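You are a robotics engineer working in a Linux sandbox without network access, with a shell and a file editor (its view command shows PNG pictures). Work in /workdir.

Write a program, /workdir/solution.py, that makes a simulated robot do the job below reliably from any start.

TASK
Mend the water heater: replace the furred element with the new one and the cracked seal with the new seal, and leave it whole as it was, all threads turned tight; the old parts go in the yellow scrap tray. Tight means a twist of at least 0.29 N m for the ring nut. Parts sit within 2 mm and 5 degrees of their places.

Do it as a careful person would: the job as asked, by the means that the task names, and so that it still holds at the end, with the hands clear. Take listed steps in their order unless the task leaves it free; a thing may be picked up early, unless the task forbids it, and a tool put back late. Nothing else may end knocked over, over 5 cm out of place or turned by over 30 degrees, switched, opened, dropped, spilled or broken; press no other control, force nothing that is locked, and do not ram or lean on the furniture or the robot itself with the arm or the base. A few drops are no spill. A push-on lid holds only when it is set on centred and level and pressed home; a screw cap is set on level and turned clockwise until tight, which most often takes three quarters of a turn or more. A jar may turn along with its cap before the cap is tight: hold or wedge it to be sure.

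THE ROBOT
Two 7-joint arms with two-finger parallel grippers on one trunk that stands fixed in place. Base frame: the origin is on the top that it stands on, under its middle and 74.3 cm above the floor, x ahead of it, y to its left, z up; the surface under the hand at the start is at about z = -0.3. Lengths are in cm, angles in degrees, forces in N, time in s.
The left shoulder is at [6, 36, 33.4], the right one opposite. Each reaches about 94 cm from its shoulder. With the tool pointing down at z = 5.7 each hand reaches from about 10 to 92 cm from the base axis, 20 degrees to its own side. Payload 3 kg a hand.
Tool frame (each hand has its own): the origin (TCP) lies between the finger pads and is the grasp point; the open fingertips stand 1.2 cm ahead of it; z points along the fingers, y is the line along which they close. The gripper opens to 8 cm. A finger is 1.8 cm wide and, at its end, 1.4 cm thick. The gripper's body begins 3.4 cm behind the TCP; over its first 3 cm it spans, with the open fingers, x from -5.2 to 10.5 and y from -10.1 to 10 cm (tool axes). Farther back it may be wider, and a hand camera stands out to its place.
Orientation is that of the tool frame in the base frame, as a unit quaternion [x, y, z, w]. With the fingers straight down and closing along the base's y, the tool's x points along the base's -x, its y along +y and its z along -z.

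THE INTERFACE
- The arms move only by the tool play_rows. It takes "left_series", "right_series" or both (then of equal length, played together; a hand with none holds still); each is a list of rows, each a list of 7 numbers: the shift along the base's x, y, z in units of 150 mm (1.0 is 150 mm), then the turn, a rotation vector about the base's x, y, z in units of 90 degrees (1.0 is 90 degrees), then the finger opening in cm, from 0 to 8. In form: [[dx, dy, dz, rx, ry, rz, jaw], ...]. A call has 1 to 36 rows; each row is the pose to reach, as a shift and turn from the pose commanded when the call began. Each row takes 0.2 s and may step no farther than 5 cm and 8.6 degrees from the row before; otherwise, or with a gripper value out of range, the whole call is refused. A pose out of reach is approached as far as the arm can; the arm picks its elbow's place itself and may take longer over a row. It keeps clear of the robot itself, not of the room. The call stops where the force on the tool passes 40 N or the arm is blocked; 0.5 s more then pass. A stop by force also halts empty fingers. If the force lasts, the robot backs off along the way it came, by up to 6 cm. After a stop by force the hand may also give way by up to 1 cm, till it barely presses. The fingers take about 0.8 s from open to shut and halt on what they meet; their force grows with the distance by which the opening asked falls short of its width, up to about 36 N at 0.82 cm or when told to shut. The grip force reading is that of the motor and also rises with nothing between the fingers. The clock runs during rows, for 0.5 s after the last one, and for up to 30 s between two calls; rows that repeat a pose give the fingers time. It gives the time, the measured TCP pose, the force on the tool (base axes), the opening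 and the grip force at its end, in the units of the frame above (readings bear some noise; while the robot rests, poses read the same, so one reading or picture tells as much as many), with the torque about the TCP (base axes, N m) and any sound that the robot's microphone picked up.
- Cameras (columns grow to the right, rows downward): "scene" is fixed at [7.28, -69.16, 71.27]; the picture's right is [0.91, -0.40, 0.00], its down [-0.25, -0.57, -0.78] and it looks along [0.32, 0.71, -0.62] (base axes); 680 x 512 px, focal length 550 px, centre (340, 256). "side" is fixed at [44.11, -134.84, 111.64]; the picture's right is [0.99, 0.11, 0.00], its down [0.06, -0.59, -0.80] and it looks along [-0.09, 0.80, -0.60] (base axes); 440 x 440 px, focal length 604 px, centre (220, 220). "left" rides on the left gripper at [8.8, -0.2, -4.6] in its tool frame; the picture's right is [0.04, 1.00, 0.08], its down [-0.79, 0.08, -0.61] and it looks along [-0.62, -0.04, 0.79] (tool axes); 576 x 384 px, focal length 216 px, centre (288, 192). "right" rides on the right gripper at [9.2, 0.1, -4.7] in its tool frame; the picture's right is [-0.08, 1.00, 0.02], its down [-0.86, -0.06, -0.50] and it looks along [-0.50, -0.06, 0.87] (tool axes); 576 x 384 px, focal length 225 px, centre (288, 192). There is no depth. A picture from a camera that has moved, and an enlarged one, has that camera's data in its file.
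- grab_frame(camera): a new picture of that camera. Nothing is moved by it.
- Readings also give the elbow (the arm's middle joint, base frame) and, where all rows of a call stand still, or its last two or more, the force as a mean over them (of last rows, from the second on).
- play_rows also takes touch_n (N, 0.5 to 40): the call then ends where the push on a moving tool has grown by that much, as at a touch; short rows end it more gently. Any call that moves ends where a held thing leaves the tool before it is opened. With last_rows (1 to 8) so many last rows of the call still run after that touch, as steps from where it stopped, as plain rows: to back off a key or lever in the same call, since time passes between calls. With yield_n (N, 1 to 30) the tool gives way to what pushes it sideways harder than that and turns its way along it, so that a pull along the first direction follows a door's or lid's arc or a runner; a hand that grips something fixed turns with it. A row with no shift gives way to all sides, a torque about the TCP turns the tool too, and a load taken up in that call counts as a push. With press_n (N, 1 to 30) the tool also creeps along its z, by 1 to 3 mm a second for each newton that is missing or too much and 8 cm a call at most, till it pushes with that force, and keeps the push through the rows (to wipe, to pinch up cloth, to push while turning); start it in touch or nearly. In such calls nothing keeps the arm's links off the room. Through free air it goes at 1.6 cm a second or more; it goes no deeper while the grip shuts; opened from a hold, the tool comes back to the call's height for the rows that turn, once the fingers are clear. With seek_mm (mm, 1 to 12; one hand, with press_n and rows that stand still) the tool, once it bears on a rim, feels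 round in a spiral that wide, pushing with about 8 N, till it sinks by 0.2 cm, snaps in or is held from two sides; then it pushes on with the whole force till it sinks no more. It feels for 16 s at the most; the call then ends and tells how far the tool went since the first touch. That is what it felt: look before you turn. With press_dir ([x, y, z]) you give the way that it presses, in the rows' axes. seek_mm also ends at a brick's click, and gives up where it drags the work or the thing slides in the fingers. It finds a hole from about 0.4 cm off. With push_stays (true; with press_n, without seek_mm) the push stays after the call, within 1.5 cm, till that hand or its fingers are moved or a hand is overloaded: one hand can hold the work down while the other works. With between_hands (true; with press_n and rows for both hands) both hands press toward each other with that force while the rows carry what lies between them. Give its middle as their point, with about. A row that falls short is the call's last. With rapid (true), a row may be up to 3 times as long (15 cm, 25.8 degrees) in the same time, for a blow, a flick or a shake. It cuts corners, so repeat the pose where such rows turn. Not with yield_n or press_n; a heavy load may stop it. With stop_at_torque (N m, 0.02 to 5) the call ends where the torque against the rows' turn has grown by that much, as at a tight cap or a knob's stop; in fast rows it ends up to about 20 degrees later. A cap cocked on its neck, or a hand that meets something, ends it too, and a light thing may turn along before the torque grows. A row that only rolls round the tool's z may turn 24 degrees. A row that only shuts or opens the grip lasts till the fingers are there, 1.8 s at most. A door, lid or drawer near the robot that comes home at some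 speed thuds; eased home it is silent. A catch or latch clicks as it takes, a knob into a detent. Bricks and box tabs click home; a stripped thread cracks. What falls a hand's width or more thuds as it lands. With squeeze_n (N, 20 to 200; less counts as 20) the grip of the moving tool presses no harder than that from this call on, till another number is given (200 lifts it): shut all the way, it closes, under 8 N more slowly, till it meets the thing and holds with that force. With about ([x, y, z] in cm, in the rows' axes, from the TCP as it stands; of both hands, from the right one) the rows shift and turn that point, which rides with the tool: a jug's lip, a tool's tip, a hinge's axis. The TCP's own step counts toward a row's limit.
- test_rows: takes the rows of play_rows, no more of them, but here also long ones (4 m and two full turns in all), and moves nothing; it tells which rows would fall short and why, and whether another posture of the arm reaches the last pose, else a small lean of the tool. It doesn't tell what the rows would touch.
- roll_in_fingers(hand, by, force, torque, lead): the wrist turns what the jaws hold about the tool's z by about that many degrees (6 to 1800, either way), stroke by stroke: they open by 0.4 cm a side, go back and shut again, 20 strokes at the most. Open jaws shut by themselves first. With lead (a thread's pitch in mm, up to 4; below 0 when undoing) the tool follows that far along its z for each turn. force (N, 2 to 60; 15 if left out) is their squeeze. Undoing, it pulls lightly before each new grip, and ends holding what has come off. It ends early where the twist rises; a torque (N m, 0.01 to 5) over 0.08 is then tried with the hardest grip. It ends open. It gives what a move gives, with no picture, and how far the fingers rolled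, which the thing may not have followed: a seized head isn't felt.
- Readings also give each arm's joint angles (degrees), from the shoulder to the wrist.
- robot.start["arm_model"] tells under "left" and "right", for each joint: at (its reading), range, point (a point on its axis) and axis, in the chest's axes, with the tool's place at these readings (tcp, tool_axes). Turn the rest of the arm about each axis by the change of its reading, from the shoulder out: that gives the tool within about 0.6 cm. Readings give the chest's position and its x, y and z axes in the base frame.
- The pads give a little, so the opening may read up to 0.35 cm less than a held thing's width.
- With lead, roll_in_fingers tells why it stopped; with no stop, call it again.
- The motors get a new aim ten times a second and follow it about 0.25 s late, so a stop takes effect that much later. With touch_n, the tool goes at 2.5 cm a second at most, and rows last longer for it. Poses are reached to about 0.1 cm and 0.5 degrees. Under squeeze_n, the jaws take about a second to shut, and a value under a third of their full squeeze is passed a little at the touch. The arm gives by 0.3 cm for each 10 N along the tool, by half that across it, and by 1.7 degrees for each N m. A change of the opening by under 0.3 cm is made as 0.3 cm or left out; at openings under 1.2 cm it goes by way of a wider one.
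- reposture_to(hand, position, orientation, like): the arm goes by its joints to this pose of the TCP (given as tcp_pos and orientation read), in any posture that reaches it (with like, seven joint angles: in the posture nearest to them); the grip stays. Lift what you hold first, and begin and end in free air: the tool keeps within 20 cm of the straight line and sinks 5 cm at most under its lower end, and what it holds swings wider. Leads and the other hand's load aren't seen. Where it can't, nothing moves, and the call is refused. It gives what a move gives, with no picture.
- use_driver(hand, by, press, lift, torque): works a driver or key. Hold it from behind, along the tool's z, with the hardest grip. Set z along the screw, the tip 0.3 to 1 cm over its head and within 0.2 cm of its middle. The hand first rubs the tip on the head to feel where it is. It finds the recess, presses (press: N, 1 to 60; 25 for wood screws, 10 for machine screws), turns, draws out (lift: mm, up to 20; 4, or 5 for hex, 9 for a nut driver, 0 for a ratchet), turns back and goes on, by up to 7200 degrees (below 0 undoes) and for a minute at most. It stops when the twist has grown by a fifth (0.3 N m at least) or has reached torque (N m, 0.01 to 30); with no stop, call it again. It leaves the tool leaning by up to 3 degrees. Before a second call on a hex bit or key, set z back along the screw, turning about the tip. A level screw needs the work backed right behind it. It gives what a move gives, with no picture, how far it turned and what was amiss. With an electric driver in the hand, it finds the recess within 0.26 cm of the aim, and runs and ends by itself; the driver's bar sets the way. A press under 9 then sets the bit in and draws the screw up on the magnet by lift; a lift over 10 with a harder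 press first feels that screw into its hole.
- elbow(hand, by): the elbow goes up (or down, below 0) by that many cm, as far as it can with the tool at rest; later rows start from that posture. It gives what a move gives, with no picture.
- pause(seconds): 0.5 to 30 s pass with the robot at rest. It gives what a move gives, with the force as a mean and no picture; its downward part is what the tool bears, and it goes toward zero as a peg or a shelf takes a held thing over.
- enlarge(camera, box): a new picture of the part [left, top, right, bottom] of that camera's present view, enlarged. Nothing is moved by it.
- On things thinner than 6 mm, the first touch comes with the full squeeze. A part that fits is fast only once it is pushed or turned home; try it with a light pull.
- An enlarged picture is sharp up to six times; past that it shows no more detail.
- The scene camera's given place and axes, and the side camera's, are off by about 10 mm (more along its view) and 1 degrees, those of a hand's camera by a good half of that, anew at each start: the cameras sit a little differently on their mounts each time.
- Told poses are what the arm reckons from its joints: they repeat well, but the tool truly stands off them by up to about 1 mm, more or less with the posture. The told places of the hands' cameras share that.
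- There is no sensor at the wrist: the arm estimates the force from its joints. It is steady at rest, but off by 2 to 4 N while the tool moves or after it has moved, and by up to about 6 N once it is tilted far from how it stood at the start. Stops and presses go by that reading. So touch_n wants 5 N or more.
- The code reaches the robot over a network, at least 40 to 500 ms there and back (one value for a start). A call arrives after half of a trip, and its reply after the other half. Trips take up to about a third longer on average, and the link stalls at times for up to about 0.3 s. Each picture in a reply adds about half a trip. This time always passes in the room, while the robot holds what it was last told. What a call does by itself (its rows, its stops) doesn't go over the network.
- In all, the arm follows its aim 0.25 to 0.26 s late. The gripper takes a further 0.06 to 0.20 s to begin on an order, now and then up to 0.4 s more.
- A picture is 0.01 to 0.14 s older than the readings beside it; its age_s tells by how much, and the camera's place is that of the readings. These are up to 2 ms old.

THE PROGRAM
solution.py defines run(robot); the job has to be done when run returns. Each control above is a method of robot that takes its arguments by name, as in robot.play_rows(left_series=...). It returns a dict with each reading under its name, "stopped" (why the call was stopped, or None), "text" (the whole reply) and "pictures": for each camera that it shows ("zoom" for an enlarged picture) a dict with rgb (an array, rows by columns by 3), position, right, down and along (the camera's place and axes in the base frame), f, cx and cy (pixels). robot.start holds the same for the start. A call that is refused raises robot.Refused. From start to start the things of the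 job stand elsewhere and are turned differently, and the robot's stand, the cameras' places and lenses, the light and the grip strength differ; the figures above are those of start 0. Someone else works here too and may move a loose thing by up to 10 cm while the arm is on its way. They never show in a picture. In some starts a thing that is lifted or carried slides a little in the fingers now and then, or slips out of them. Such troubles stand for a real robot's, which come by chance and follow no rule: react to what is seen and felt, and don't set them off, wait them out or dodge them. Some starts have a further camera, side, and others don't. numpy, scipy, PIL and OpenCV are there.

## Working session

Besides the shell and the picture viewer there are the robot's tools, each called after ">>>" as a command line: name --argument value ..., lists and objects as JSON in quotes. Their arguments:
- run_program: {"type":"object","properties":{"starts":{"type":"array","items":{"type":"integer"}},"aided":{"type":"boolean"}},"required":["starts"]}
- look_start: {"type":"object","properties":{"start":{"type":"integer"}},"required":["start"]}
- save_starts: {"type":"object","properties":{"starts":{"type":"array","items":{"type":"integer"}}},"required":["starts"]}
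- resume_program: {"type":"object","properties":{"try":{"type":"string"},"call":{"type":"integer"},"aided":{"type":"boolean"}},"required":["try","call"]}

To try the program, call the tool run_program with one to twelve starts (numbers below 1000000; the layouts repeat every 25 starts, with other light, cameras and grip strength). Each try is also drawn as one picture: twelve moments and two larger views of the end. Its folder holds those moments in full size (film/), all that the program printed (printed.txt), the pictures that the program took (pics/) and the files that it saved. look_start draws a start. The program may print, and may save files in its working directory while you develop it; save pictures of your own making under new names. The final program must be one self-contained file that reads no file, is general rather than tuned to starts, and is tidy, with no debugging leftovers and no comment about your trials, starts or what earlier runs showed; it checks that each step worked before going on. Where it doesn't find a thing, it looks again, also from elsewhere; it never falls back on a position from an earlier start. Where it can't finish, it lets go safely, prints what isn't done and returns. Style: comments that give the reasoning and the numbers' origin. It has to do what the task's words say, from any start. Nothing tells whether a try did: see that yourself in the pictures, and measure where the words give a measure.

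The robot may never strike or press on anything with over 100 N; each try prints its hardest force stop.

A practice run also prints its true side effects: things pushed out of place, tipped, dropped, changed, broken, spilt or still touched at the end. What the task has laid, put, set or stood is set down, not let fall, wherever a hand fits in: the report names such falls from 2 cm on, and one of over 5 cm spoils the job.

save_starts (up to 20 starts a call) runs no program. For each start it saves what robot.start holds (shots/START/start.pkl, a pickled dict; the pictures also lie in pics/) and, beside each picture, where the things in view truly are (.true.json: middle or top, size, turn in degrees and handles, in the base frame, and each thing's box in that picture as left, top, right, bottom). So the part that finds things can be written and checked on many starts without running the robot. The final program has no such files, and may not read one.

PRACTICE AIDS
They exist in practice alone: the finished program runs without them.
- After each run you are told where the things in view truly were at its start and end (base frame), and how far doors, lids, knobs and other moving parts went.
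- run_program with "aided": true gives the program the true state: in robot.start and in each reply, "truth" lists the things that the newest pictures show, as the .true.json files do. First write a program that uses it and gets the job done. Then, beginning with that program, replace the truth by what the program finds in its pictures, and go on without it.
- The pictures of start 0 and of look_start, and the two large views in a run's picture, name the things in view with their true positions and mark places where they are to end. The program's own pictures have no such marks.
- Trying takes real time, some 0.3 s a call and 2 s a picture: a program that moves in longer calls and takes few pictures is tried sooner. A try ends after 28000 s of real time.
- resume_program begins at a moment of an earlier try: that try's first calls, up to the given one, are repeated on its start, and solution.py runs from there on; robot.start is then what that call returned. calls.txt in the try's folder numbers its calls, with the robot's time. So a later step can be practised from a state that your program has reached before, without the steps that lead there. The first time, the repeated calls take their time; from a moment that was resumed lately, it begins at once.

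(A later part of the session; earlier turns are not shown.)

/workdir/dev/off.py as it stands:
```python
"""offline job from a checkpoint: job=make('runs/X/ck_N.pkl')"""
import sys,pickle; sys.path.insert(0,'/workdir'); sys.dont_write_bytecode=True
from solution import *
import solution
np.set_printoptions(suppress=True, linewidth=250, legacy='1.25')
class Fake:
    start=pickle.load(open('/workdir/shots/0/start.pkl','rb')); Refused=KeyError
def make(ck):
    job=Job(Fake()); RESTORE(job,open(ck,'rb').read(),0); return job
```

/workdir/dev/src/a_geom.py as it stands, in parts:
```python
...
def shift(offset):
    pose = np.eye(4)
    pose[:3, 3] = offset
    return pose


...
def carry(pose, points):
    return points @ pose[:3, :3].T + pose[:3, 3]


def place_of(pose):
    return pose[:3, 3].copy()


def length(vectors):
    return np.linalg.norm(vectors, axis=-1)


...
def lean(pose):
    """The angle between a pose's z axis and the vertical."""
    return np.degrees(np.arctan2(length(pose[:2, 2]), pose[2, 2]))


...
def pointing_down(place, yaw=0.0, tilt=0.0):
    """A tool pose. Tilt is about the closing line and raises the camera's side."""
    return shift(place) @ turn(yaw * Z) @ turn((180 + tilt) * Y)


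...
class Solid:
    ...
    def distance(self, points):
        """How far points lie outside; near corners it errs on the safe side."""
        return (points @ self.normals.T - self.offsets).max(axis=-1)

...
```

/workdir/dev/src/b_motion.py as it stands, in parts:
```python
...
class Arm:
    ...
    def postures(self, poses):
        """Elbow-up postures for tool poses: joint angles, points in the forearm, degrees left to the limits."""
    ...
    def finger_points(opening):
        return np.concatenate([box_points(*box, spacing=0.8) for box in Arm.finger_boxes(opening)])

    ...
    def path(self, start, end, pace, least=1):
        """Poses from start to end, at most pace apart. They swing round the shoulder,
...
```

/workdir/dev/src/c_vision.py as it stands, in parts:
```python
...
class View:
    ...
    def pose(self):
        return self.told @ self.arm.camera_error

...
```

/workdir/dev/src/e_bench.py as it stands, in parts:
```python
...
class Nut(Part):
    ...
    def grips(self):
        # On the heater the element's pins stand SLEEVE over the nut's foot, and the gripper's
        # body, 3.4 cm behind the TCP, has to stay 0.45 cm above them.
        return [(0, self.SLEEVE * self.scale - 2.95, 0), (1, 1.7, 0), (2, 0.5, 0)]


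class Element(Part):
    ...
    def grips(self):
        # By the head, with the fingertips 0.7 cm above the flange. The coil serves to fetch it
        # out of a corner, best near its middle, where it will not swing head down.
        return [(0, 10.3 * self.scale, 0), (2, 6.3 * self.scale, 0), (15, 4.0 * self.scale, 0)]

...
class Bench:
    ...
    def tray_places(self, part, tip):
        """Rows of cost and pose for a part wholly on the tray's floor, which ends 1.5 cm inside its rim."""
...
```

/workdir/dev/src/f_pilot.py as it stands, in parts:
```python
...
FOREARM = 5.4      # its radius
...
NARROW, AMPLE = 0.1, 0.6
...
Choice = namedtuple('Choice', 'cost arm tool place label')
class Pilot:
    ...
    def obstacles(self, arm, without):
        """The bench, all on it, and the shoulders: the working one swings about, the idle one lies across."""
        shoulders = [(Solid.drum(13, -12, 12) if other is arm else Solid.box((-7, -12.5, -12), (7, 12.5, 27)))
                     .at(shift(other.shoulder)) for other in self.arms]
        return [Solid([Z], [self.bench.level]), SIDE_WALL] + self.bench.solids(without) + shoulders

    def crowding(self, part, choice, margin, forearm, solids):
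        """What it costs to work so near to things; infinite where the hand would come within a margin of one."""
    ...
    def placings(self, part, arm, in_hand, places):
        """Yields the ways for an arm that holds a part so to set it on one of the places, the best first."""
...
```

```bash
cd /workdir; cat > /tmp/t6.py <<'E'
import sys,time,glob; sys.path.insert(0,'dev')
from off import *
job=make('runs/067_start179/ck_111.pkl'); b=job.bench; P=job.pilot; part=b.old_element
print(place_of(b.tray.pose), b.tray.size, b.level, place_of(b.leaflet.pose))
_, height, aside = b.old_seal.grips()[-1]
in_hand = np.linalg.inv(pointing_down(height * Z) @ shift(aside * Y))
pl=b.tray_places(b.old_seal, 0); print(len(pl))
ways = list(P.placings(b.old_seal, job.arm, in_hand, pl)); print(len(ways))
arm=job.arm; solids=P.obstacles(arm,b.old_seal); part=b.old_seal
ch=[Choice(c,arm,p@np.linalg.inv(in_hand),p,None) for c,p in pl if c<0.1]
J,F,S=arm.postures([c.tool for c in ch])
for c,j,f,s in list(zip(ch,J,F,S))[:48:2]:
    hand=carry(c.tool,arm.body_points); hand=np.r_[hand,hand+9*Z]
    a=np.array([so.distance(hand).min() for so in solids]); ff=np.array([so.distance(f).min()-FOREARM for so in solids]); t=np.array([so.distance(carry(c.tool,arm.finger_points(part.opening))).min() for so in solids])
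    print(np.round(j),round(s), 'hand %.1f(%d) fore %.1f(%d) tips %.2f(%d)'%(a.min(),a.argmin(),ff.min(),ff.argmin(),t.min(),t.argmin()), P.crowding(part,c,AMPLE,f,solids))
E
python3 /tmp/t6.py 2>&1 | tail -30 | cut -c1-200;  grep -v "^\[[0-9 ]*\]       [rl] " runs/067_start190/log.txt | sed -n '/== fit the new el/,$p' | grep -v "lower\|survey\|straighten" | cut -c1-200 | head -120
```

```text
[36.03150133 22.52451771 -0.30379525] [0.93470621 0.99804137 1.        ] -0.30379524900517535 [53.25278545 32.49658705  0.11326678]
450
183
[ 36.  55.  32.  92. -38.  44. -89.] 44 hand 2.5(18) fore 3.4(9) tips 0.50(15) 0.7500000000000013
[  36.   54.   32.   94.  -39.   43. -127.] 45 hand 2.5(16) fore 3.4(9) tips 0.50(15) 0.7500000000000013
[  35.   52.   32.   99.  -40.   41. -165.] 44 hand 2.5(16) fore 3.4(9) tips 0.50(15) 0.750000000000004
[ 34.  50.  32. 102. -40.  39. 155.] -36 hand 2.5(16) fore 3.1(29) tips 0.50(15) 0.7500000000000013
[ 33.  50.  31. 103. -39.  39. 113.] 6 hand 0.5(10) fore 2.0(29) tips 0.50(15) inf
[ 32.  50.  31. 102. -39.  39.  71.] 48 hand -0.1(9) fore 2.0(29) tips 0.50(15) inf
[ 33.  52.  30.  99. -38.  40.  29.] 47 hand 1.2(10) fore 3.2(29) tips 0.50(15) 10.007405655105003
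[ 34.  54.  31.  94. -37.  42. -11.] 45 hand 1.0(9) fore 3.4(9) tips 0.50(15) 12.513336679112616
[ 35.  55.  31.  92. -38.  44. -50.] 44 hand 2.5(16) fore 3.4(9) tips 0.50(15) 0.750000000000004
[415 41] == fit the new element call 207
[425 41]   go right [ 55.5 -23.4   9.4] [60.0, array([0., 0., 0.])] cost 0.0 [10.2  0.   0. ]
[428 41]   saw#49 new element  [ 55.56 -23.36  -0.94] lean 0.1 yaw -0.0 s 0.995 [0.95] ERR [-0.04 -0.05 -0.28] tilt 0 dyaw -46.0
[430 41]   saw#50 new element  [ 55.56 -23.36  -0.93] lean 0.0 yaw 0.0 s 0.995 [0.97 0.98] ERR [-0.04 -0.06 -0.27] tilt 0 dyaw -46.0
[430 42]   saw#50 new element pins [ 55.56 -23.36  -0.93] lean 0.0 yaw 45.4 s 0.995 [0.98 0.98] ERR [-0.04 -0.06 -0.27] tilt 0 dyaw -0.6
[437 42]   saw#51 new element  [ 55.58 -23.33   1.07] lean 0.2 yaw 45.4 s 0.995 [0.96] ERR [-0.02 -0.01 -0.28] tilt 0 dyaw -0.6
[437 42]    in hand [-0.04  0.02  0.02] [0.1 0.1 0. ]
[437 42]    route 0 32 [[56, -23, 13], [48, -29, 14], [36, -28, 14], [29, -19, 14], [21, -11, 14], [24, 0, 18], [36, 1, 24]]
Trying again to fit the new element: stopped in row 7 (right hand): the held thing left the tool.
[452 42] == fit the new element call 227
[480 43]   find new element 1.5 [(0.67, [36.0, 1.0, 5.0]), (0.67, [36.0, 1.0, 8.0]), (0.64, [36.0, 1.0, 3.0])]
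[480 43]   find new element 15 [(0.47, [36.0, 12.0, -1.0])]
[480 45]   find new element 15 [(0.68, [17.0, -5.0, 1.0]), (0.66, [35.0, 5.0, 1.0]), (0.66, [36.0, 8.0, 1.0])]
[480 47]   find new element 15 [(0.72, [7.0, 1.0, 0.0]), (0.7, [16.0, -4.0, 0.0]), (0.54, [36.0, 5.0, 1.0])]
[480 49]   find new element 15 [(0.78, [17.0, -4.0, 3.0]), (0.65, [8.0, 1.0, 3.0]), (0.56, [34.0, -5.0, 3.0])]
[480 50]   saw#56 new element  [16.36 -3.99  2.96] lean 105.1 yaw -35.2 s 0.995 [0.8  0.66 0.71 0.82 0.94] ERR [ 2.28 -0.61  0.28] tilt 85 dyaw -1.2
[496 52]   go right [13.1 -1.9  2.4] [147.0, array([-0.,  5.,  0.])] cost 26.3 [   4.    0. -100.]
[499 53]   saw#57 new element  [14.53 -3.33  3.19] lean 103.9 yaw -35.5 s 0.995 [0.81] ERR [ 0.33 -0.11  0.63] tilt 85 dyaw -1.5
Trying again to fit the new element: the new element lies otherwise than the grip was chosen for.
[508 53] == fit the new element call 252
[508 54]    cramped 0.2 [[13, -2, 21], [18, -4, 27], [23, -6, 32], [27, -9, 38], [31, -12, 43], [34, -17, 48]]
[549 57]   saw#61 heater  [36.13  0.47 -1.34] lean 0.0 yaw -4.1 s 0.998 [0.66 0.67] ERR [ 0.03 -0.13 -0.37] tilt 0 dyaw -0.1
[556 57]   saw#62 heater  [36.09  0.63 -0.91] lean 0.0 yaw -4.3 s 1.000 [0.89 0.96 0.83] ERR [-0.01  0.03  0.08] tilt 0 dyaw -0.3
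[561 57]   saw#63 heater  [36.1   0.63 -0.76] lean 0.0 yaw -4.1 s 0.993 [0.87 0.97 0.82 0.95] ERR [-0.    0.03  0.17] tilt 0 dyaw -0.1
[566 58]   saw#64 heater  [36.11  0.63 -0.79] lean 0.0 yaw -4.0 s 0.995 [0.9  0.97 0.82 0.92 0.93] ERR [0.01 0.03 0.15] tilt 0 dyaw 0.0
[571 58]   saw#65 heater  [36.1   0.64 -0.77] lean 0.0 yaw -4.0 s 0.993 [0.86 0.96 0.82 0.94 0.93 0.85] ERR [-0.    0.04  0.15] tilt 0 dyaw -0.0
[575 59]   saw#66 heater  [36.1   0.65 -0.81] lean 0.0 yaw -4.0 s 0.993 [0.87 0.95 0.81 0.94 0.94 0.85 0.85] ERR [-0.    0.05  0.12] tilt 0 dyaw -0.0
[585 59]   go left [11.2 -1.3  2.2] [-211.0, array([ 0., -6.,  0.])] cost 39.6 [   4.    0. -110.]
[589 59]   saw#67 new element  [14.04 -2.96  2.84] lean 104.5 yaw -35.3 s 0.995 [0.79] ERR [-0.21  0.17  0.22] tilt 85 dyaw -1.3
[591 60]   saw#68 new element  [12.65 -2.33  1.39] lean 103.4 yaw -35.6 s 0.995 [0.82 0.94] ERR [-1.62  0.81 -1.12] tilt 85 dyaw -1.6
Trying again to fit the new element: the new element lies otherwise than the grip was chosen for.
[600 60] == fit the new element call 298
Trying again to fit the new element: no hand can get at the new element.
[634 63] == fit the new element call 313
[654 64]   find new element 1.5 [(0.67, [36.0, 0.0, 5.0]), (0.66, [35.0, 1.0, 8.0]), (0.62, [36.0, 1.0, 3.0])]
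[654 64]   find new element 15 [(0.66, [13.0, -3.0, -0.0])]
[654 66]   find new element 15 [(0.78, [14.0, -3.0, 0.0]), (0.66, [16.0, -0.0, 1.0]), (0.51, [-1.0, 7.0, 1.0])]
[654 66]   saw#75 new element  [14.4  -3.43  0.5 ] lean 83.4 yaw 144.2 s 0.995 [0.84 0.98 0.94 0.79 0.98] ERR [ 0.22  0.08 -0.05] tilt 85 dyaw -1.8
[664 68]   go right [11.1 -1.2  1.2] [146.0, array([  0., -27.,  -0.])] cost 31.9 [   4.    0. -110.]
[667 68]   saw#76 new element  [14.32 -3.55  0.7 ] lean 85.7 yaw 143.0 s 0.995 [0.93] ERR [ 0.1  -0.06 -0.07] tilt 85 dyaw -3.0
[670 68]   saw#77 new element  [14.37 -3.58  0.75] lean 86.0 yaw 142.7 s 0.995 [0.98 0.94] ERR [ 0.15 -0.09 -0.05] tilt 85 dyaw -3.3
[676 69]   saw#78 new element  [13.65 -2.87  3.58] lean 94.3 yaw -28.6 s 0.995 [0.89] ERR [-0.43  1.05  0.55] tilt 96 dyaw 3.4
[676 69]    in hand [-1.43 -0.15 -0.41] [1.5 7.8 3.5]
[676 70]    cramped 1.9 [[11, -1, 5], [11, -1, 20], [20, -1, 22], [32, -3, 22], [42, -10, 22], [52, -19, 22], [55, -26, 15]]
[689 70]   go right [ 55.4 -25.6   1.4] [64.0, array([ -0., -23.,  -0.])] cost 9.5 None
[690 71]   saw#79 new element  [ 54.99 -28.05  12.37] lean 117.1 yaw -115.7 s 0.995 [0.78] ERR [0.84 0.65 0.39] tilt 112 dyaw -3.7
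[690 71]    in hand [-0.89 -0.57 -0.98] [-3.6 22.5 -4.6]
Trying again to fit the new element: the new element has slid in the fingers.
[698 71] == fit the new element call 345
[698 71]   saw#80 new element  [ 54.   -28.29  22.65] lean 120.7 yaw -115.9 s 0.995 [0.96] ERR [0.   0.05 0.26] tilt 112 dyaw -3.9
[698 71]    in hand [ 0.51  0.8  -0.48] [1.9 3.6 1.6]
[698 72]    route 0 28 [[55, -26, 18], [51, -27, 11], [39, -30, 13], [30, -22, 11], [23, -13, 11], [19, -3, 11]]
Trying again to fit the new element: stopped in row 9 (right hand): the held thing left the tool.
[710 72] == fit the new element call 351
[734 73]   find new element 1.5 [(0.67, [35.0, 1.0, 8.0]), (0.65, [36.0, 0.0, 6.0]), (0.63, [36.0, 1.0, 3.0])]
[734 73]   find new element 15 [(0.47, [46.0, -20.0, -1.0])]
[734 75]   find new element 15 [(0.87, [42.0, -32.0, 0.0]), (0.77, [39.0, -30.0, 2.0]), (0.74, [44.0, -21.0, 1.0])]
[734 75]   saw#85 new element  [ 41.97 -31.77   0.44] lean 83.8 yaw 84.0 s 0.995 [0.85 0.85 0.8  0.9  0.96] ERR [-0.14 -0.16 -0.14] tilt 85 dyaw 6.0
[763 76]   go left [ 43.2 -25.7   1.4] [-101.0, array([  0., -14.,   0.])] cost 35.7 [ 6.3  0.  70. ]
[766 76]   saw#86 new element  [ 42.12 -31.88   0.67] lean 84.5 yaw 84.6 s 0.995 [0.94] ERR [-0.   -0.25  0.02] tilt 85 dyaw 6.6
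[768 77]   saw#87 new element  [ 42.12 -31.87   0.7 ] lean 84.5 yaw 84.7 s 0.995 [0.95 0.97] ERR [-0.01 -0.24  0.04] tilt 85 dyaw 6.7
Trying again to fit the new element: the fingers shut to 3.29 cm, which is not the new element.
[781 77] == fit the new element call 386
[824 78]   go left [ 43.3 -25.7   1.3] [-101.0, array([ -0., -15.,   0.])] cost 40.2 [ 6.3  0.  70. ]
[826 78]   saw#90 new element  [ 42.1  -31.88   0.66] lean 84.9 yaw 85.1 s 0.995 [0.96] ERR [-0.02 -0.25 -0.04] tilt 85 dyaw 7.1
[828 79]   saw#91 new element  [ 42.08 -31.88   0.68] lean 85.0 yaw 85.3 s 0.995 [0.95 0.97] ERR [-0.03 -0.25 -0.03] tilt 85 dyaw 7.3
[836 79]   saw#92 new element  [ 41.96 -31.8    1.65] lean 79.6 yaw 82.0 s 0.995 [0.81] ERR [ 0.01 -0.25 -0.53] tilt 85 dyaw 5.0
[836 79]    in hand [ 0.3  -0.11  1.01] [0.3 5.4 0.7]
[836 80]    route 3 24 [[43, -26, 6], [43, -26, 15], [40, -23, 20], [33, -17, 20], [27, -10, 20], [21, -3, 20]]
[845 80]   go left [21.1 -2.8  5.6] [-90.0, array([-1., 65.,  0.])] cost 26.4 None
[846 81]   saw#93 new element  [21.19 -2.53  8.22] lean 1.0 yaw 90.1 s 0.995 [0.67] ERR [ 0.03  0.34 -0.32] tilt 5 dyaw 15.1
[846 81]    in hand [-0.03  0.05 -0.18] [-0.2 -0.8 -0.4]
[858 81]   not located new element [0.35714286] [21.34005163 -3.60261676 -0.33144291]
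Trying again to fit the new element: the new element did not stay where it was put.
Stopped: no attempt to fit the new element worked. Not done: fit the new element; screw the ring nut on tight; see that the old parts are still in the tray.
[869 81] end elbow (43.9, 602.1) press None
```

```bash
cd /workdir; cat > /tmp/t6.py <<'E'
import sys,time,glob; sys.path.insert(0,'dev')
from off import *
job=make('runs/067_start179/ck_137.pkl'); b=job.bench; P=job.pilot; part=b.old_seal; arm=job.arm
_, height, aside = b.old_seal.grips()[-1]
in_hand = np.linalg.inv(pointing_down(height * Z) @ shift(aside * Y))
pl=b.tray_places(b.old_seal, 0); print(len(pl))
solids=P.obstacles(arm,b.old_seal)
print(len(list(P.placings(b.old_seal, job.arm, in_hand, pl))))
b.old_element.found=False
ways = list(P.placings(b.old_seal, job.arm, in_hand, pl)); print(len(ways))
e=b.old_element.pose[:2,3]
r=[length(carry(w.tool,arm.body_points[::3])[:,:2]-e).min() for w in ways]
for i in np.argsort(r)[::-1][:6]:
    c=ways[i]; J,F,S=arm.postures([c.tool]); f=F[0]
    hand=carry(c.tool,arm.body_points); hand=np.r_[hand,hand+9*Z]
    a=np.array([so.distance(hand).min() for so in solids]); ff=np.array([so.distance(f).min()-FOREARM for so in solids]); t=np.array([so.distance(carry(c.tool,arm.finger_points(part.opening))).min() for so in solids])
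    print(i,round(c.cost), round(r[i],1), np.round(place_of(c.tool),1), 'hand %.1f(%d) fore %.1f(%d) tips %.2f(%d)'%(a.min(),a.argmin(),ff.min(),ff.argmin(),t.min(),t.argmin()), P.crowding(part,c,AMPLE,f,solids))
job=make('runs/067_start179/ck_111.pkl'); b=job.bench; P=job.pilot; part=b.old_element
pl=job.tray_places(part); print(sorted({(round(c,1),)+tuple(np.round(p[:2,3],1)) for c,p in pl if lean(p)<5})[:10])
E
python3 /tmp/t6.py 2>&1 | tail -30 | cut -c1-300
```

```text
450
0
183
136 12 1.2 [33.3 21.8  1.8] hand -1.4(27) fore 3.4(9) tips -1.51(27) inf
116 10 1.1 [30.6 23.1  1.8] hand -0.3(28) fore 3.4(9) tips 0.31(16) inf
121 10 1.1 [34.3 20.6  1.8] hand -1.3(27) fore 3.4(9) tips -1.36(27) inf
130 11 1.1 [32.6 26.8  1.8] hand -1.2(27) fore 3.4(9) tips 0.22(19) inf
74 3 1.0 [35.5 25.1  1.8] hand -1.2(27) fore 3.4(9) tips -1.45(27) inf
166 20 1.0 [41.5 21.9  1.8] hand -0.3(28) fore 3.4(9) tips 0.31(17) inf
[(1.1, 31.1, 20.9), (1.1, 40.5, 19.9), (1.3, 31.4, 23.0), (1.4, 30.9, 18.8), (1.4, 31.8, 27.3), (1.4, 40.2, 17.8), (1.4, 41.1, 26.3), (1.6, 33.2, 18.5), (1.7, 31.6, 25.2), (3.6, 37.9, 18.0)]
```

```bash
cd /workdir; for s in 175 192; do grep -v "^\[[0-9 ]*\]       [rl] " runs/067_start$s/log.txt | sed -n '/== fit the new el/,/== screw/p' | grep -v "lower\|survey\|straighten\|heater  \|in hand" | cut -c1-180 | head -40; echo; done; grep "leant\|struck" runs/067*/log.txt | grep -v start184 | cut -c1-250 | head; grep -h "40 N\|passed its\|the force on the tool p" runs/067_start1{75,86,79}/log.txt | head -5 | cut -c1-200
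```

```text
[379 41] == fit the new element call 216
[404 42]   go right [ 24.3 -16.8  10.2] [60.0, array([-0., 40.,  0.])] cost 10.4 [10.4  0.  40. ]
[406 42]   saw#49 new element  [ 24.28 -16.71  -0.34] lean 0.3 yaw 0.0 s 1.010 [0.9] ERR [-0.04  0.01 -0.3 ] tilt 0 dyaw -43.0
[408 42]   saw#50 new element  [ 24.28 -16.72  -0.38] lean 0.3 yaw 0.0 s 1.010 [0.9  0.93] ERR [-0.04  0.   -0.34] tilt 0 dyaw -43.0
[408 42]   saw#50 new element pins [ 24.28 -16.72  -0.38] lean 0.3 yaw 42.7 s 1.010 [0.88 1.  ] ERR [-0.04  0.   -0.34] tilt 0 dyaw -0.3
[414 42]   saw#51 new element  [ 24.3  -16.76   1.63] lean 0.3 yaw 42.8 s 1.010 [0.93] ERR [-0.01 -0.03 -0.33] tilt 0 dyaw -0.2
[414 42]    route 0 21 [[24, -17, 13], [22, -13, 15], [22, -8, 15], [26, -4, 19], [30, 0, 25], [34, 3, 25]]
Trying again to fit the new element: stopped in row 8 (right hand): the held thing left the tool.
[423 42] == fit the new element call 240
[442 43]   find new element 1.5 [(0.67, [36.0, 4.0, 12.0]), (0.66, [34.0, 2.0, 4.0]), (0.64, [34.0, 3.0, 6.0])]
[442 44]   find new element 15 [(0.92, [22.0, -13.0, -0.0])]
[442 46]   not located new element [0.88304094 0.92156863 0.89473684 0.00952381 0.05714286] [ 21.85033352 -12.83478985  -0.09780753]
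[452 46]   saw#57 new element  [ 21.88 -12.8   -0.22] lean 0.5 yaw 0.0 s 1.010 [0.9  0.92 0.87 0.04 0.95] ERR [ 0.08 -0.05 -0.18] tilt 0 dyaw -70.0
[457 47]   go right [ 21.9 -12.8  10.2] [30.0, array([-0., 30.,  0.])] cost 13.2 [10.4  0.  30. ]
[459 47]   saw#58 new element  [ 21.87 -12.76  -0.33] lean 0.4 yaw 0.0 s 1.010 [0.97] ERR [ 0.05 -0.03 -0.29] tilt 0 dyaw -70.0
[461 47]   saw#59 new element  [ 21.9  -12.75  -0.38] lean 0.4 yaw 0.0 s 1.010 [0.95 0.9 ] ERR [ 0.07 -0.02 -0.35] tilt 0 dyaw -70.0
[461 47]   saw#59 new element pins [ 21.9  -12.75  -0.38] lean 0.4 yaw 70.8 s 1.010 [0.98 0.95] ERR [ 0.07 -0.02 -0.35] tilt 0 dyaw 0.8
[467 47]   saw#60 new element  [ 21.75 -12.72   1.64] lean 0.3 yaw 70.9 s 1.010 [0.97] ERR [-0.04  0.01 -0.32] tilt 0 dyaw 0.9
[467 47]    route 0 17 [[22, -13, 13], [21, -10, 15], [24, -6, 15], [27, -3, 22], [30, 0, 25], [34, 3, 25]]
[471 47]   go right [34.1  2.6 14.4] [139.0, array([ 0., 30.,  0.])] cost 0.0 None
[472 47]   saw#61 new element  [34.22  2.57 15.13] lean 0.2 yaw 179.6 s 1.010 [0.96] ERR [ 0.01 -0.02 -0.23] tilt 0 dyaw 0.6
[474 48]   saw#62 new element  [34.11  2.6  12.66] lean 0.4 yaw 179.6 s 1.010 [0.98] ERR [-0.08 -0.04 -0.3 ] tilt 1 dyaw 0.6
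[487 48]   saw#63 new element  [34.2   2.52  4.16] lean 0.2 yaw 179.5 s 1.010 [0.92] ERR [-0.02 -0.08 -0.2 ] tilt 0 dyaw 0.5
[487 48]   saw#63 new element pins [34.2   2.52  4.16] lean 0.2 yaw 179.0 s 1.010 [0.98] ERR [-0.02 -0.08 -0.2 ] tilt 0 dyaw 0.0
[487 48]   seat new element [ 0.02 -0.06  0.1 ] lean 0.2 twist -0.5
[487 48] == screw the ring nut on tight call 283

[366 36] == fit the new element call 181
[379 37]   go right [ 47.8 -14.9  10.2] [105.0, array([0., 0., 0.])] cost 0.3 [10.7  0.   0. ]
[382 37]   saw#42 new element  [ 47.74 -14.86  -0.59] lean 0.1 yaw -0.0 s 1.037 [0.96] ERR [-0.07  0.03 -0.29] tilt 0 dyaw -1.0
[385 37]   saw#43 new element  [ 47.73 -14.86  -0.62] lean 0.1 yaw -0.0 s 1.037 [0.96 0.98] ERR [-0.08  0.05 -0.32] tilt 0 dyaw -1.0
[385 37]   saw#43 new element pins [ 47.73 -14.86  -0.62] lean 0.1 yaw 0.8 s 1.037 [1. 1.] ERR [-0.08  0.05 -0.32] tilt 0 dyaw -0.2
[392 37]   saw#44 new element  [ 47.69 -14.8    1.36] lean 0.1 yaw 0.8 s 1.037 [0.98] ERR [-0.11  0.08 -0.34] tilt 0 dyaw -0.2
[392 37]    route 0 30 [[48, -15, 13], [51, -23, 15], [44, -32, 15], [34, -28, 15], [27, -18, 15], [26, -7, 25]]
Trying again to fit the new element: stopped in row 4 (right hand): the held thing left the tool.
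[402 37] == fit the new element call 201
[425 39]   find new element 1.5 [(0.69, [30.0, -1.0, 4.0]), (0.62, [30.0, -2.0, 6.0]), (0.58, [30.0, -2.0, 9.0])]
[425 39]   find new element 15 [(0.92, [48.0, -15.0, -0.0])]
[425 40]   saw#49 new element  [ 47.94 -14.82  -0.53] lean 0.5 yaw -0.0 s 1.037 [0.98 0.89 0.91 0.88 0.9 ] ERR [ 0.   -0.   -0.23] tilt 0 dyaw -6.0
[436 40]   go right [ 47.9 -14.8  10.2] [30.0, array([0., 0., 0.])] cost 3.5 [10.7  0.   0. ]
[439 40]   saw#50 new element  [ 47.92 -14.78  -0.64] lean 0.3 yaw -0.0 s 1.037 [0.95] ERR [-0.    0.   -0.34] tilt 0 dyaw -6.0
[441 41]   saw#51 new element  [ 47.92 -14.77  -0.64] lean 0.3 yaw -0.0 s 1.037 [0.95 0.97] ERR [-0.01  0.   -0.34] tilt 0 dyaw -6.0
[441 41]   saw#51 new element pins [ 47.92 -14.77  -0.64] lean 0.3 yaw 4.4 s 1.037 [1.   0.98] ERR [-0.01  0.   -0.34] tilt 0 dyaw -1.6
[448 41]   saw#52 new element  [ 47.96 -14.69   1.39] lean 0.8 yaw 4.4 s 1.037 [0.96] ERR [-0.01  0.08 -0.41] tilt 0 dyaw -1.6
[448 41]    route 0 30 [[48, -15, 13], [51, -23, 15], [44, -32, 15], [34, -28, 15], [27, -18, 15], [26, -7, 25]]
[457 41]   go right [30.3 -1.7 14.6] [19.0, array([-0.,  0.,  0.])] cost 0.8 None
[458 41]   saw#53 new element  [30.21 -1.68 15.05] lean 0.5 yaw -6.0 s 1.037 [0.92] ERR [-0.04  0.01 -0.35] tilt 1 dyaw -1.0
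[460 41]   saw#54 new element  [30.17 -1.81 12.81] lean 0.4 yaw -6.0 s 1.037 [0.91] ERR [-0.02  0.02 -0.4 ] tilt 1 dyaw -1.0
[476 41]   saw#55 new element  [30.19 -1.8   3.93] lean 0.3 yaw -5.9 s 1.037 [0.97] ERR [-0.08 -0.09 -0.37] tilt 0 dyaw -0.9
[476 41]   saw#55 new element pins [30.19 -1.8   3.93] lean 0.3 yaw -6.6 s 1.037 [1.] ERR [-0.08 -0.09 -0.37] tilt 0 dyaw -1.6
[476 41]   seat new element [-0.04 -0.05  0.05] lean 0.3 twist -0.7
[476 41] == screw the ring nut on tight call 242
```

```bash
cd /workdir; grep -l "tray: stopped.*held thing left" runs/*/printed.txt | tr '\n' ' '; echo; grep -c "held thing left" runs/0[56]*/printed.txt | grep -v ":0" | tr '\n' ' '; echo; grep -h "held thing left" runs/0[56]*/printed.txt | cut -c1-80 | sort | uniq -c; for s in 175 186 179; do grep -n "limit" runs/067_start$s/calls.txt | head -3 | cut -c1-250; done; head -5 runs/067_start175/calls.txt
```

```text
runs/061_start128/printed.txt:1 runs/061_start134/printed.txt:1 runs/063_start128/printed.txt:2 runs/065_start126/printed.txt:1 runs/067_start175/printed.txt:1 runs/067_start190/printed.txt:2 runs/067_start192/printed.txt:1 
      1 <run_path>.Setback: stopped in row 6 (right hand): the held thing left the tool
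      1 Trying again to fit the new element: stopped in row 12 (right hand): the held th
      1 Trying again to fit the new element: stopped in row 4 (left hand): the held thin
      1 Trying again to fit the new element: stopped in row 4 (right hand): the held thi
      1 Trying again to fit the new element: stopped in row 7 (right hand): the held thi
      1 Trying again to fit the new element: stopped in row 8 (right hand): the held thi
      2 Trying again to fit the new element: stopped in row 9 (right hand): the held thi
      1 Trying again to take the ring nut off: stopped in row 10 (right hand): the held 
1 1.2 s play_rows
2 2.2 s play_rows
3 3.6 s play_rows
4 6.8 s play_rows
5 6.8 s test_rows
```

```bash
cd /workdir; grep -B7 -A1 "too much force" runs/067_start179/log.txt runs/067_start175/log.txt | cut -c26-230; grep -n "the force on the tool" runs/067_start186/log.txt | cut -c1-200 | tail -22; sed -n 1,49p dev/src/dev_head.py
```

```text
-[496 254]    route 0 12 [[47, -26, 5], [47, -26, 7], [49, -26, 7], [50, -26, 7], [51, -26, 7], [52, -26, 9]]
-[501 254]   go right [ 51.8 -26.3   1.3] [195.0, array([ 0.,  0., -0.])] cost 15.5 None
-[502 255]   saw#49 cracked seal  [ 51.16 -24.14   8.7 ] lean 0.6 yaw 90.0 s 1.067 [0.76] ERR [-0.03  0.06 -0.02] tilt 1 dyaw 1.0
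-[502 255]    in hand [-0.01 -0.01 -0.03] [-0.3 -0.4  0. ]
-[506 255]       r [51.8, -26.35, 1.85] F [-0.3, -1.7, -1.0] T 0.14 gap 0.4 35.7 [   4   26    6  141   -9   12 -177] [6.0]   
-[506 255]    lower False -0.0
-[508 255]       r [51.82, -26.28, 1.26] F [-0.7, -0.5, -1.4] T 0.1 gap 0.4 36.4 [   5   27    5  141   -9   12 -177] [6.0] the force on the tool   
:Trying again to put the cracked seal in the tray: the hand met too much force.
-[514 255] == put the cracked seal in the tray call 236

-[518 49]   saw#68 ring nut  [34.13  2.64 20.18] lean 0.1 yaw -60.4 s 1.010 [0.97] ERR [-0.07  0.04 -0.04] tilt 0 dyaw -63.4
-[518 49]    in hand [-0.05 -0.01  0.03] [-0.1  0.1 -0. ]
-[519 49]   saw#69 ring nut  [34.04  2.59 17.85] lean 0.3 yaw -60.4 s 1.010 [0.98] ERR [-0.05  0.09 -0.07] tilt 0 dyaw -63.4
-[519 49]    in hand [-0.01  0.01  0.03] [-0.2 -0.  -0. ]
-[525 49]       r [34.2, 2.5, 14.8] F [-1.0, -0.3, 0.4] T -0.07 gap 5.85 36.5 [ -54  -21  111  140   32   37 -118] [6.0]   
-[525 49]    lower False -0.07
-[527 49]       r [34.2, 2.61, 14.39] F [0.1, 0.5, 0.3] T -0.1 gap 5.85 35.5 [ -55  -21  112  140   33   37 -118] [6.0] the force on the tool   
:Trying again to screw the ring nut on tight: the hand met too much force.
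-[532 49] == screw the ring nut on tight call 309
30:[121 16]       r [36.65, -5.38, 11.97] F [0.4, 0.3, -0.7] T 0.36 gap 5.44 42.8 [  14    6   29  150   -6   25 -151] [8] the force on the tool   
31:[141 16]       r [36.66, -5.37, 12.12] F [-0.6, 0.3, -1.2] T 0.25 gap 5.6 42.9 [  14    6   30  150   -6   25 -150] [8] the force on the tool   
32:[160 16]       r [36.7, -5.38, 12.31] F [0.5, -0.1, 0.9] T 0.18 gap 5.57 42.7 [  14    5   30  150   -6   25 -152] [8] the force on the tool   
33:[180 16]       r [36.68, -5.34, 12.52] F [0.8, -0.8, 0.3] T 0.2 gap 5.44 43.3 [  14    5   30  150   -5   26 -151] [8] the force on the tool   
44:[222 16]       r [45.64, -29.47, 1.92] F [0.9, 1.8, 1.1] T 0.16 gap 5.6 42.9 [ -7  22  11 151 -27   8 -25] [6.0] the force on the tool   
65:[274 21]       r [36.31, 21.48, 9.45] F [1.1, 1.4, -2.1] T 0.09 gap 2.62 42.8 [ 39  39  25 103 -24  43 -46] [6.0] the force on the tool   
84:[323 27]       r [25.94, 16.75, 1.15] F [0.6, -1.2, -0.2] T 0.27 gap 0.38 42.5 [ 50  38  17 120 -25  25 -71] [6.0] the force on the tool   
104:[376 35]       r [34.62, -5.19, 11.73] F [-1.5, 0.8, -0.1] T 0.18 gap 0.42 43.5 [  6   5  40 153  -8  23 -34] [6.0] the force on the tool   
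129:[427 37]       r [36.67, -5.36, 13.27] F [0.5, -0.7, 0.2] T 0.15 gap 2.62 43.1 [ 22  24  25 119 -11  79   6] [6.0] the force on the tool   
152:[474 39]       r [36.65, -5.38, 12.68] F [0.2, 6.8, -0.3] T 0.24 gap 5.6 42.8 [ -14    7   56  150  -14   27 -107] [6.0] the force on the tool   
163:[610 39]       r [36.82, -5.46, 12.03] F [1.4, 0.1, -0.1] T 0.08 gap 6.43 0.1 [ 12   6  31 150  -8  25  43] [] the force on the tool   
import pickle, sys, time, traceback
DATA = []; TRUTH = {}; STATE = {'t': 0, 'all': False, 'n': 0}
def DBG(*a): print('[%.0f %.0f]' % (STATE['t'], time.process_time()), *a)
def LOG(arm, rows, options, reply):
    odd = [l for l in reply['text'].split('\n') if 'reach' in l or 'sound' in l or 'heard' in l or 'leant' in l]
    if options or odd or reply['stopped'] or STATE['all']:
        DBG('     ', arm.name[0], reply[arm.name + '_tcp_pos'], 'F', reply[arm.name + '_force'], 'T', arm.twist, 'gap', arm.gap, reply[arm.name + '_finger_force'], np.round(arm.joints).astype(int), list(options.values()), (reply['stopped'] or '').split('): ')[-1][:22], odd or '', np.round(np.array(rows[-1][:3]) * 15, 2) if STATE['all'] else '')
def SNAP(view, picture):
    if 'on' not in STATE: return
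    small = {k: v for k, v in picture.items() if k != 'rgb'}; small['jpg'] = cv2.imencode('.jpg', np.asarray(picture['rgb'])[:, :, ::-1], [cv2.IMWRITE_JPEG_QUALITY, 97])[1]
    DATA.append(dict(tag='t%.0f' % STATE['t'], hand=view.arm.name, pic=small, tool=view.arm.pose.copy(), gap=view.arm.gap, T=dict(TRUTH), E=view.arm.camera_error.copy(), fits=[]))
def CHECK(thing, sighting, note=''):
    if 'on' not in STATE: return
    if DATA: DATA[-1]['fits'].append((thing.name, sighting.pose @ grown(sighting.size)))
    t = TRUTH.get({'heater': 'home', 'scrap tray': 'yellow scrap tray'}.get(thing.name, thing.name)); err = ''
    if t:
        c = carry(sighting.pose, np.array([9.8 * sighting.size[0], 0, 0]) if thing.name == 'leaflet' else (11.8 * sighting.size[0] if thing.name == 'heater' else thing.middle) * Z)
        err = 'ERR %s tilt %s dyaw %.1f' % (np.round(c - t.get('centre', t.get('top')), 2), t.get('tilt'), wrap(heading(sighting.pose[:3, 0]) - t['yaw'] - 90, 180))
    DBG('  saw#%d' % (len(DATA) - 1), thing.name, note, np.round(place_of(sighting.pose), 2), 'lean %.1f yaw %.1f' % (lean(sighting.pose), heading(sighting.pose[:3, 0])), 's %.3f' % sighting.size[0], np.round(sighting.shares, 2), err)
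class Spy:
    def __init__(s, robot):
        s.robot, s.start, s.Refused = robot, robot.start, robot.Refused; s.note(robot.start)
        if not all(n in s.start.get('pictures', {}) for n in ('left', 'right')):
            s.start = dict(s.start); s.start['pictures'] = {n: robot.grab_frame(camera=n)['pictures'][n] for n in ('left', 'right')}
    def note(s, r):
        STATE['t'] = r.get('time', STATE['t'])
        if 'left_elbow' in r and STATE['n']: STATE['ey'] = max(STATE.get('ey', (0, 0)), (r['left_elbow'][1], STATE['t']))
        for l in r.get('text', '').split('\n'):
            if 'hardest press' in l: STATE['press'] = l[-6:]
        for t in r.get('truth') or []:
            if 'centre' in t or 'top' in t and 'tray' in t['name']: TRUTH[t['name']] = t
            if t['name'] == 'ring nut' and 'centre' in t: TRUTH.setdefault('home', t)
        return r
    def __getattr__(s, name):
        def call(**kw): STATE['n'] += 1; return s.note(getattr(s.robot, name)(**kw))
        return call
def ALL(job): b = job.bench; return [b.heater, b.leaflet, b.wall, b.tray, b.stand] + b.parts
def CHECKPOINT(job, name):
    if 'on' not in STATE or not job.bench.parts: return
    pickle.dump(dict(step=name, things={t.name: (t.pose, t.size, t.found) for t in ALL(job)}, stack=[t.name for t in job.bench.stack], level=job.bench.level, pin=job.pin_yaw, scale=job.bench.nut.scale, arm=job.arm.name, load=job.pilot.load and job.pilot.load.name, in_hand=job.pilot.in_hand, truth=dict(TRUTH),
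        arms={a.name: dict(camera_error=a.camera_error, calibrated=a.calibrated, parked=a.parked, jaw=a.jaw) for a in job.pilot.arms}), open('ck_%d.pkl' % STATE['n'], 'wb'))
def RESTORE(job, blob, n):
    c = pickle.loads(blob); b = job.bench; STATE['step'] = c['step']; STATE['n'] = n; TRUTH.update(c['truth'])
    b.heater.pose, b.heater.size = np.eye(4), np.full(3, c['scale']); b.stock(); by = {t.name: t for t in ALL(job)}
    for k, v in c['things'].items(): by[k].pose, by[k].size, by[k].found = v
    b.stack = [by[k] for k in c['stack']]; b.level = c['level']; job.pin_yaw = c['pin']; job.pilot.load = by.get(c['load']); job.pilot.in_hand = c['in_hand']
    for a in job.pilot.arms:
        a.__dict__.update(c['arms'][a.name])
        if a.name == c['arm']: job.pilot.arm = a
```

```bash
cd /workdir; sed -n '/== fit the new seal/,/go right/p' runs/067_start175/log.txt | cut -c1-200; sed -n 214,226p runs/067_start175/calls.txt
```

```text
[290 31] == fit the new seal call 162
[298 31]   survey 1 []
[325 38]   saw#36 heater  [34.48  2.36 -0.34] lean 0.0 yaw -0.4 s 1.011 [0.7  0.68] ERR [ 0.38 -0.24 -0.01] tilt 0 dyaw 0.6
[332 38]   saw#37 heater  [34.34  2.35  0.41] lean 0.0 yaw -0.6 s 1.026 [0.7  0.67 0.72] ERR [ 0.24 -0.25  0.92] tilt 0 dyaw 0.4
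[335 39]   saw#38 heater  [34.16  2.51 -0.4 ] lean 0.0 yaw -0.7 s 1.022 [0.94 0.92 0.91 0.82] ERR [ 0.06 -0.09  0.06] tilt 0 dyaw 0.3
[340 39]   saw#39 heater  [34.16  2.57 -0.26] lean 0.0 yaw -0.7 s 1.010 [0.93 0.98 0.98 0.95 0.96] ERR [ 0.06 -0.03  0.06] tilt 0 dyaw 0.3
[343 40]   saw#40 heater  [34.15  2.57 -0.25] lean 0.0 yaw -0.6 s 1.010 [0.9  0.97 0.98 0.97 0.96 1.  ] ERR [ 0.05 -0.03  0.07] tilt 0 dyaw 0.4
[346 40]   saw#41 heater  [34.15  2.57 -0.3 ] lean 0.0 yaw -0.5 s 1.011 [0.9  0.97 0.97 0.96 0.97 1.   0.98] ERR [ 0.05 -0.03  0.04] tilt 0 dyaw 0.5
[354 40]   go left [ 22.4 -29.6   1.4] [-150.0, array([-0., -0., -0.])] cost 18.3 [1.7 2.2 0. ]
[357 40]   saw#42 new seal  [ 21.33 -27.7   -0.2 ] lean 0.3 yaw -0.0 s 1.010 [0.93] ERR [ 0.03 -0.    0.15] tilt 0 dyaw 64.0
[359 40]   saw#43 new seal  [ 21.33 -27.73  -0.23] lean 0.2 yaw -0.0 s 1.010 [0.92 0.96] ERR [ 0.03 -0.03  0.13] tilt 0 dyaw 64.0
[361 40]       l [22.42, -29.65, 1.51] F [0.4, 1.0, 1.5] T 0.24 gap 1.76 0.0 [ 43  59  39  92 -47  47 -48] [6.0]   
[361 40]    lower False 0.03
[364 40]       l [22.42, -29.66, 3.54] F [-0.2, 0.1, -0.5] T 0.09 gap 0.43 36.9 [ 41  57  41  92 -47  49 -48] [25]   
[364 40]   saw#44 new seal  [ 21.3  -27.84   1.77] lean 1.0 yaw -0.0 s 1.010 [0.94] ERR [-0.01 -0.04  0.02] tilt 0 dyaw 62.0
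[364 40]    in hand [-0.07  0.07  0.03] [-0.1  0.9 -0. ]
[364 40]    route 0 19 [[22, -30, 6], [27, -30, 10], [31, -24, 10], [33, -18, 10], [33, -10, 13], [33, -3, 17], [35, 1, 16]]
[369 41]   go left [35.3  0.7 12.9] [-150.0, array([ 0., -1.,  0.])] cost 15.5 None
[370 41]   saw#45 new seal  [34.1   2.52 14.4 ] lean 0.1 yaw -0.6 s 1.010 [0.91] ERR [ 0.    0.02 -0.05] tilt 1 dyaw 61.4
[370 41]    in hand [ 0.02  0.02 -0.01] [ 0.   0.1 -0. ]
[372 41]   saw#46 new seal  [34.21  2.59 12.08] lean 0.5 yaw -0.6 s 1.010 [0.97] ERR [ 0.01 -0.01 -0.06] tilt 1 dyaw 65.4
[372 41]    in hand [-0.02  0.01  0.02] [-0.1 -0.1  0. ]
[375 41]       l [35.26, 0.71, 13.02] F [-0.7, -0.7, 1.2] T 0.09 gap 0.43 37.0 [-20  18  66 144 -31  32 -78] [6.0] the force on the tool   
[375 41]    lower True 0.12
[379 41]   saw#47 new seal  [34.16  2.52 11.37] lean 1.2 yaw -0.5 s 1.010 [0.9] ERR [0.07 0.02 0.02] tilt 2 dyaw 65.5
[379 41]   seat new seal [ 0.01 -0.05  0.24] lean 1.2 twist 0.0
[379 41] == fit the new element call 216
[386 41]    straighten left [-121.   32.  133.  132.  -24.   72.   25.] [  2. -21.   2. 133.   1.  67.   4.]
[400 41]   survey 1 []
[404 42]   go right [ 24.3 -16.8  10.2] [60.0, array([-0., 40.,  0.])] cost 10.4 [10.4  0.  40. ]
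214 376.8 s play_rows
215 378.7 s play_rows
216 378.8 s enlarge
217 381.1 s play_rows
218 385.6 s play_rows
219 390.5 s reposture_to
220 393.7 s play_rows
221 396.9 s play_rows
222 397.0 s test_rows
223 399.8 s play_rows
224 399.9 s grab_frame
225 400.8 s test_rows
226 404.0 s play_rows
```

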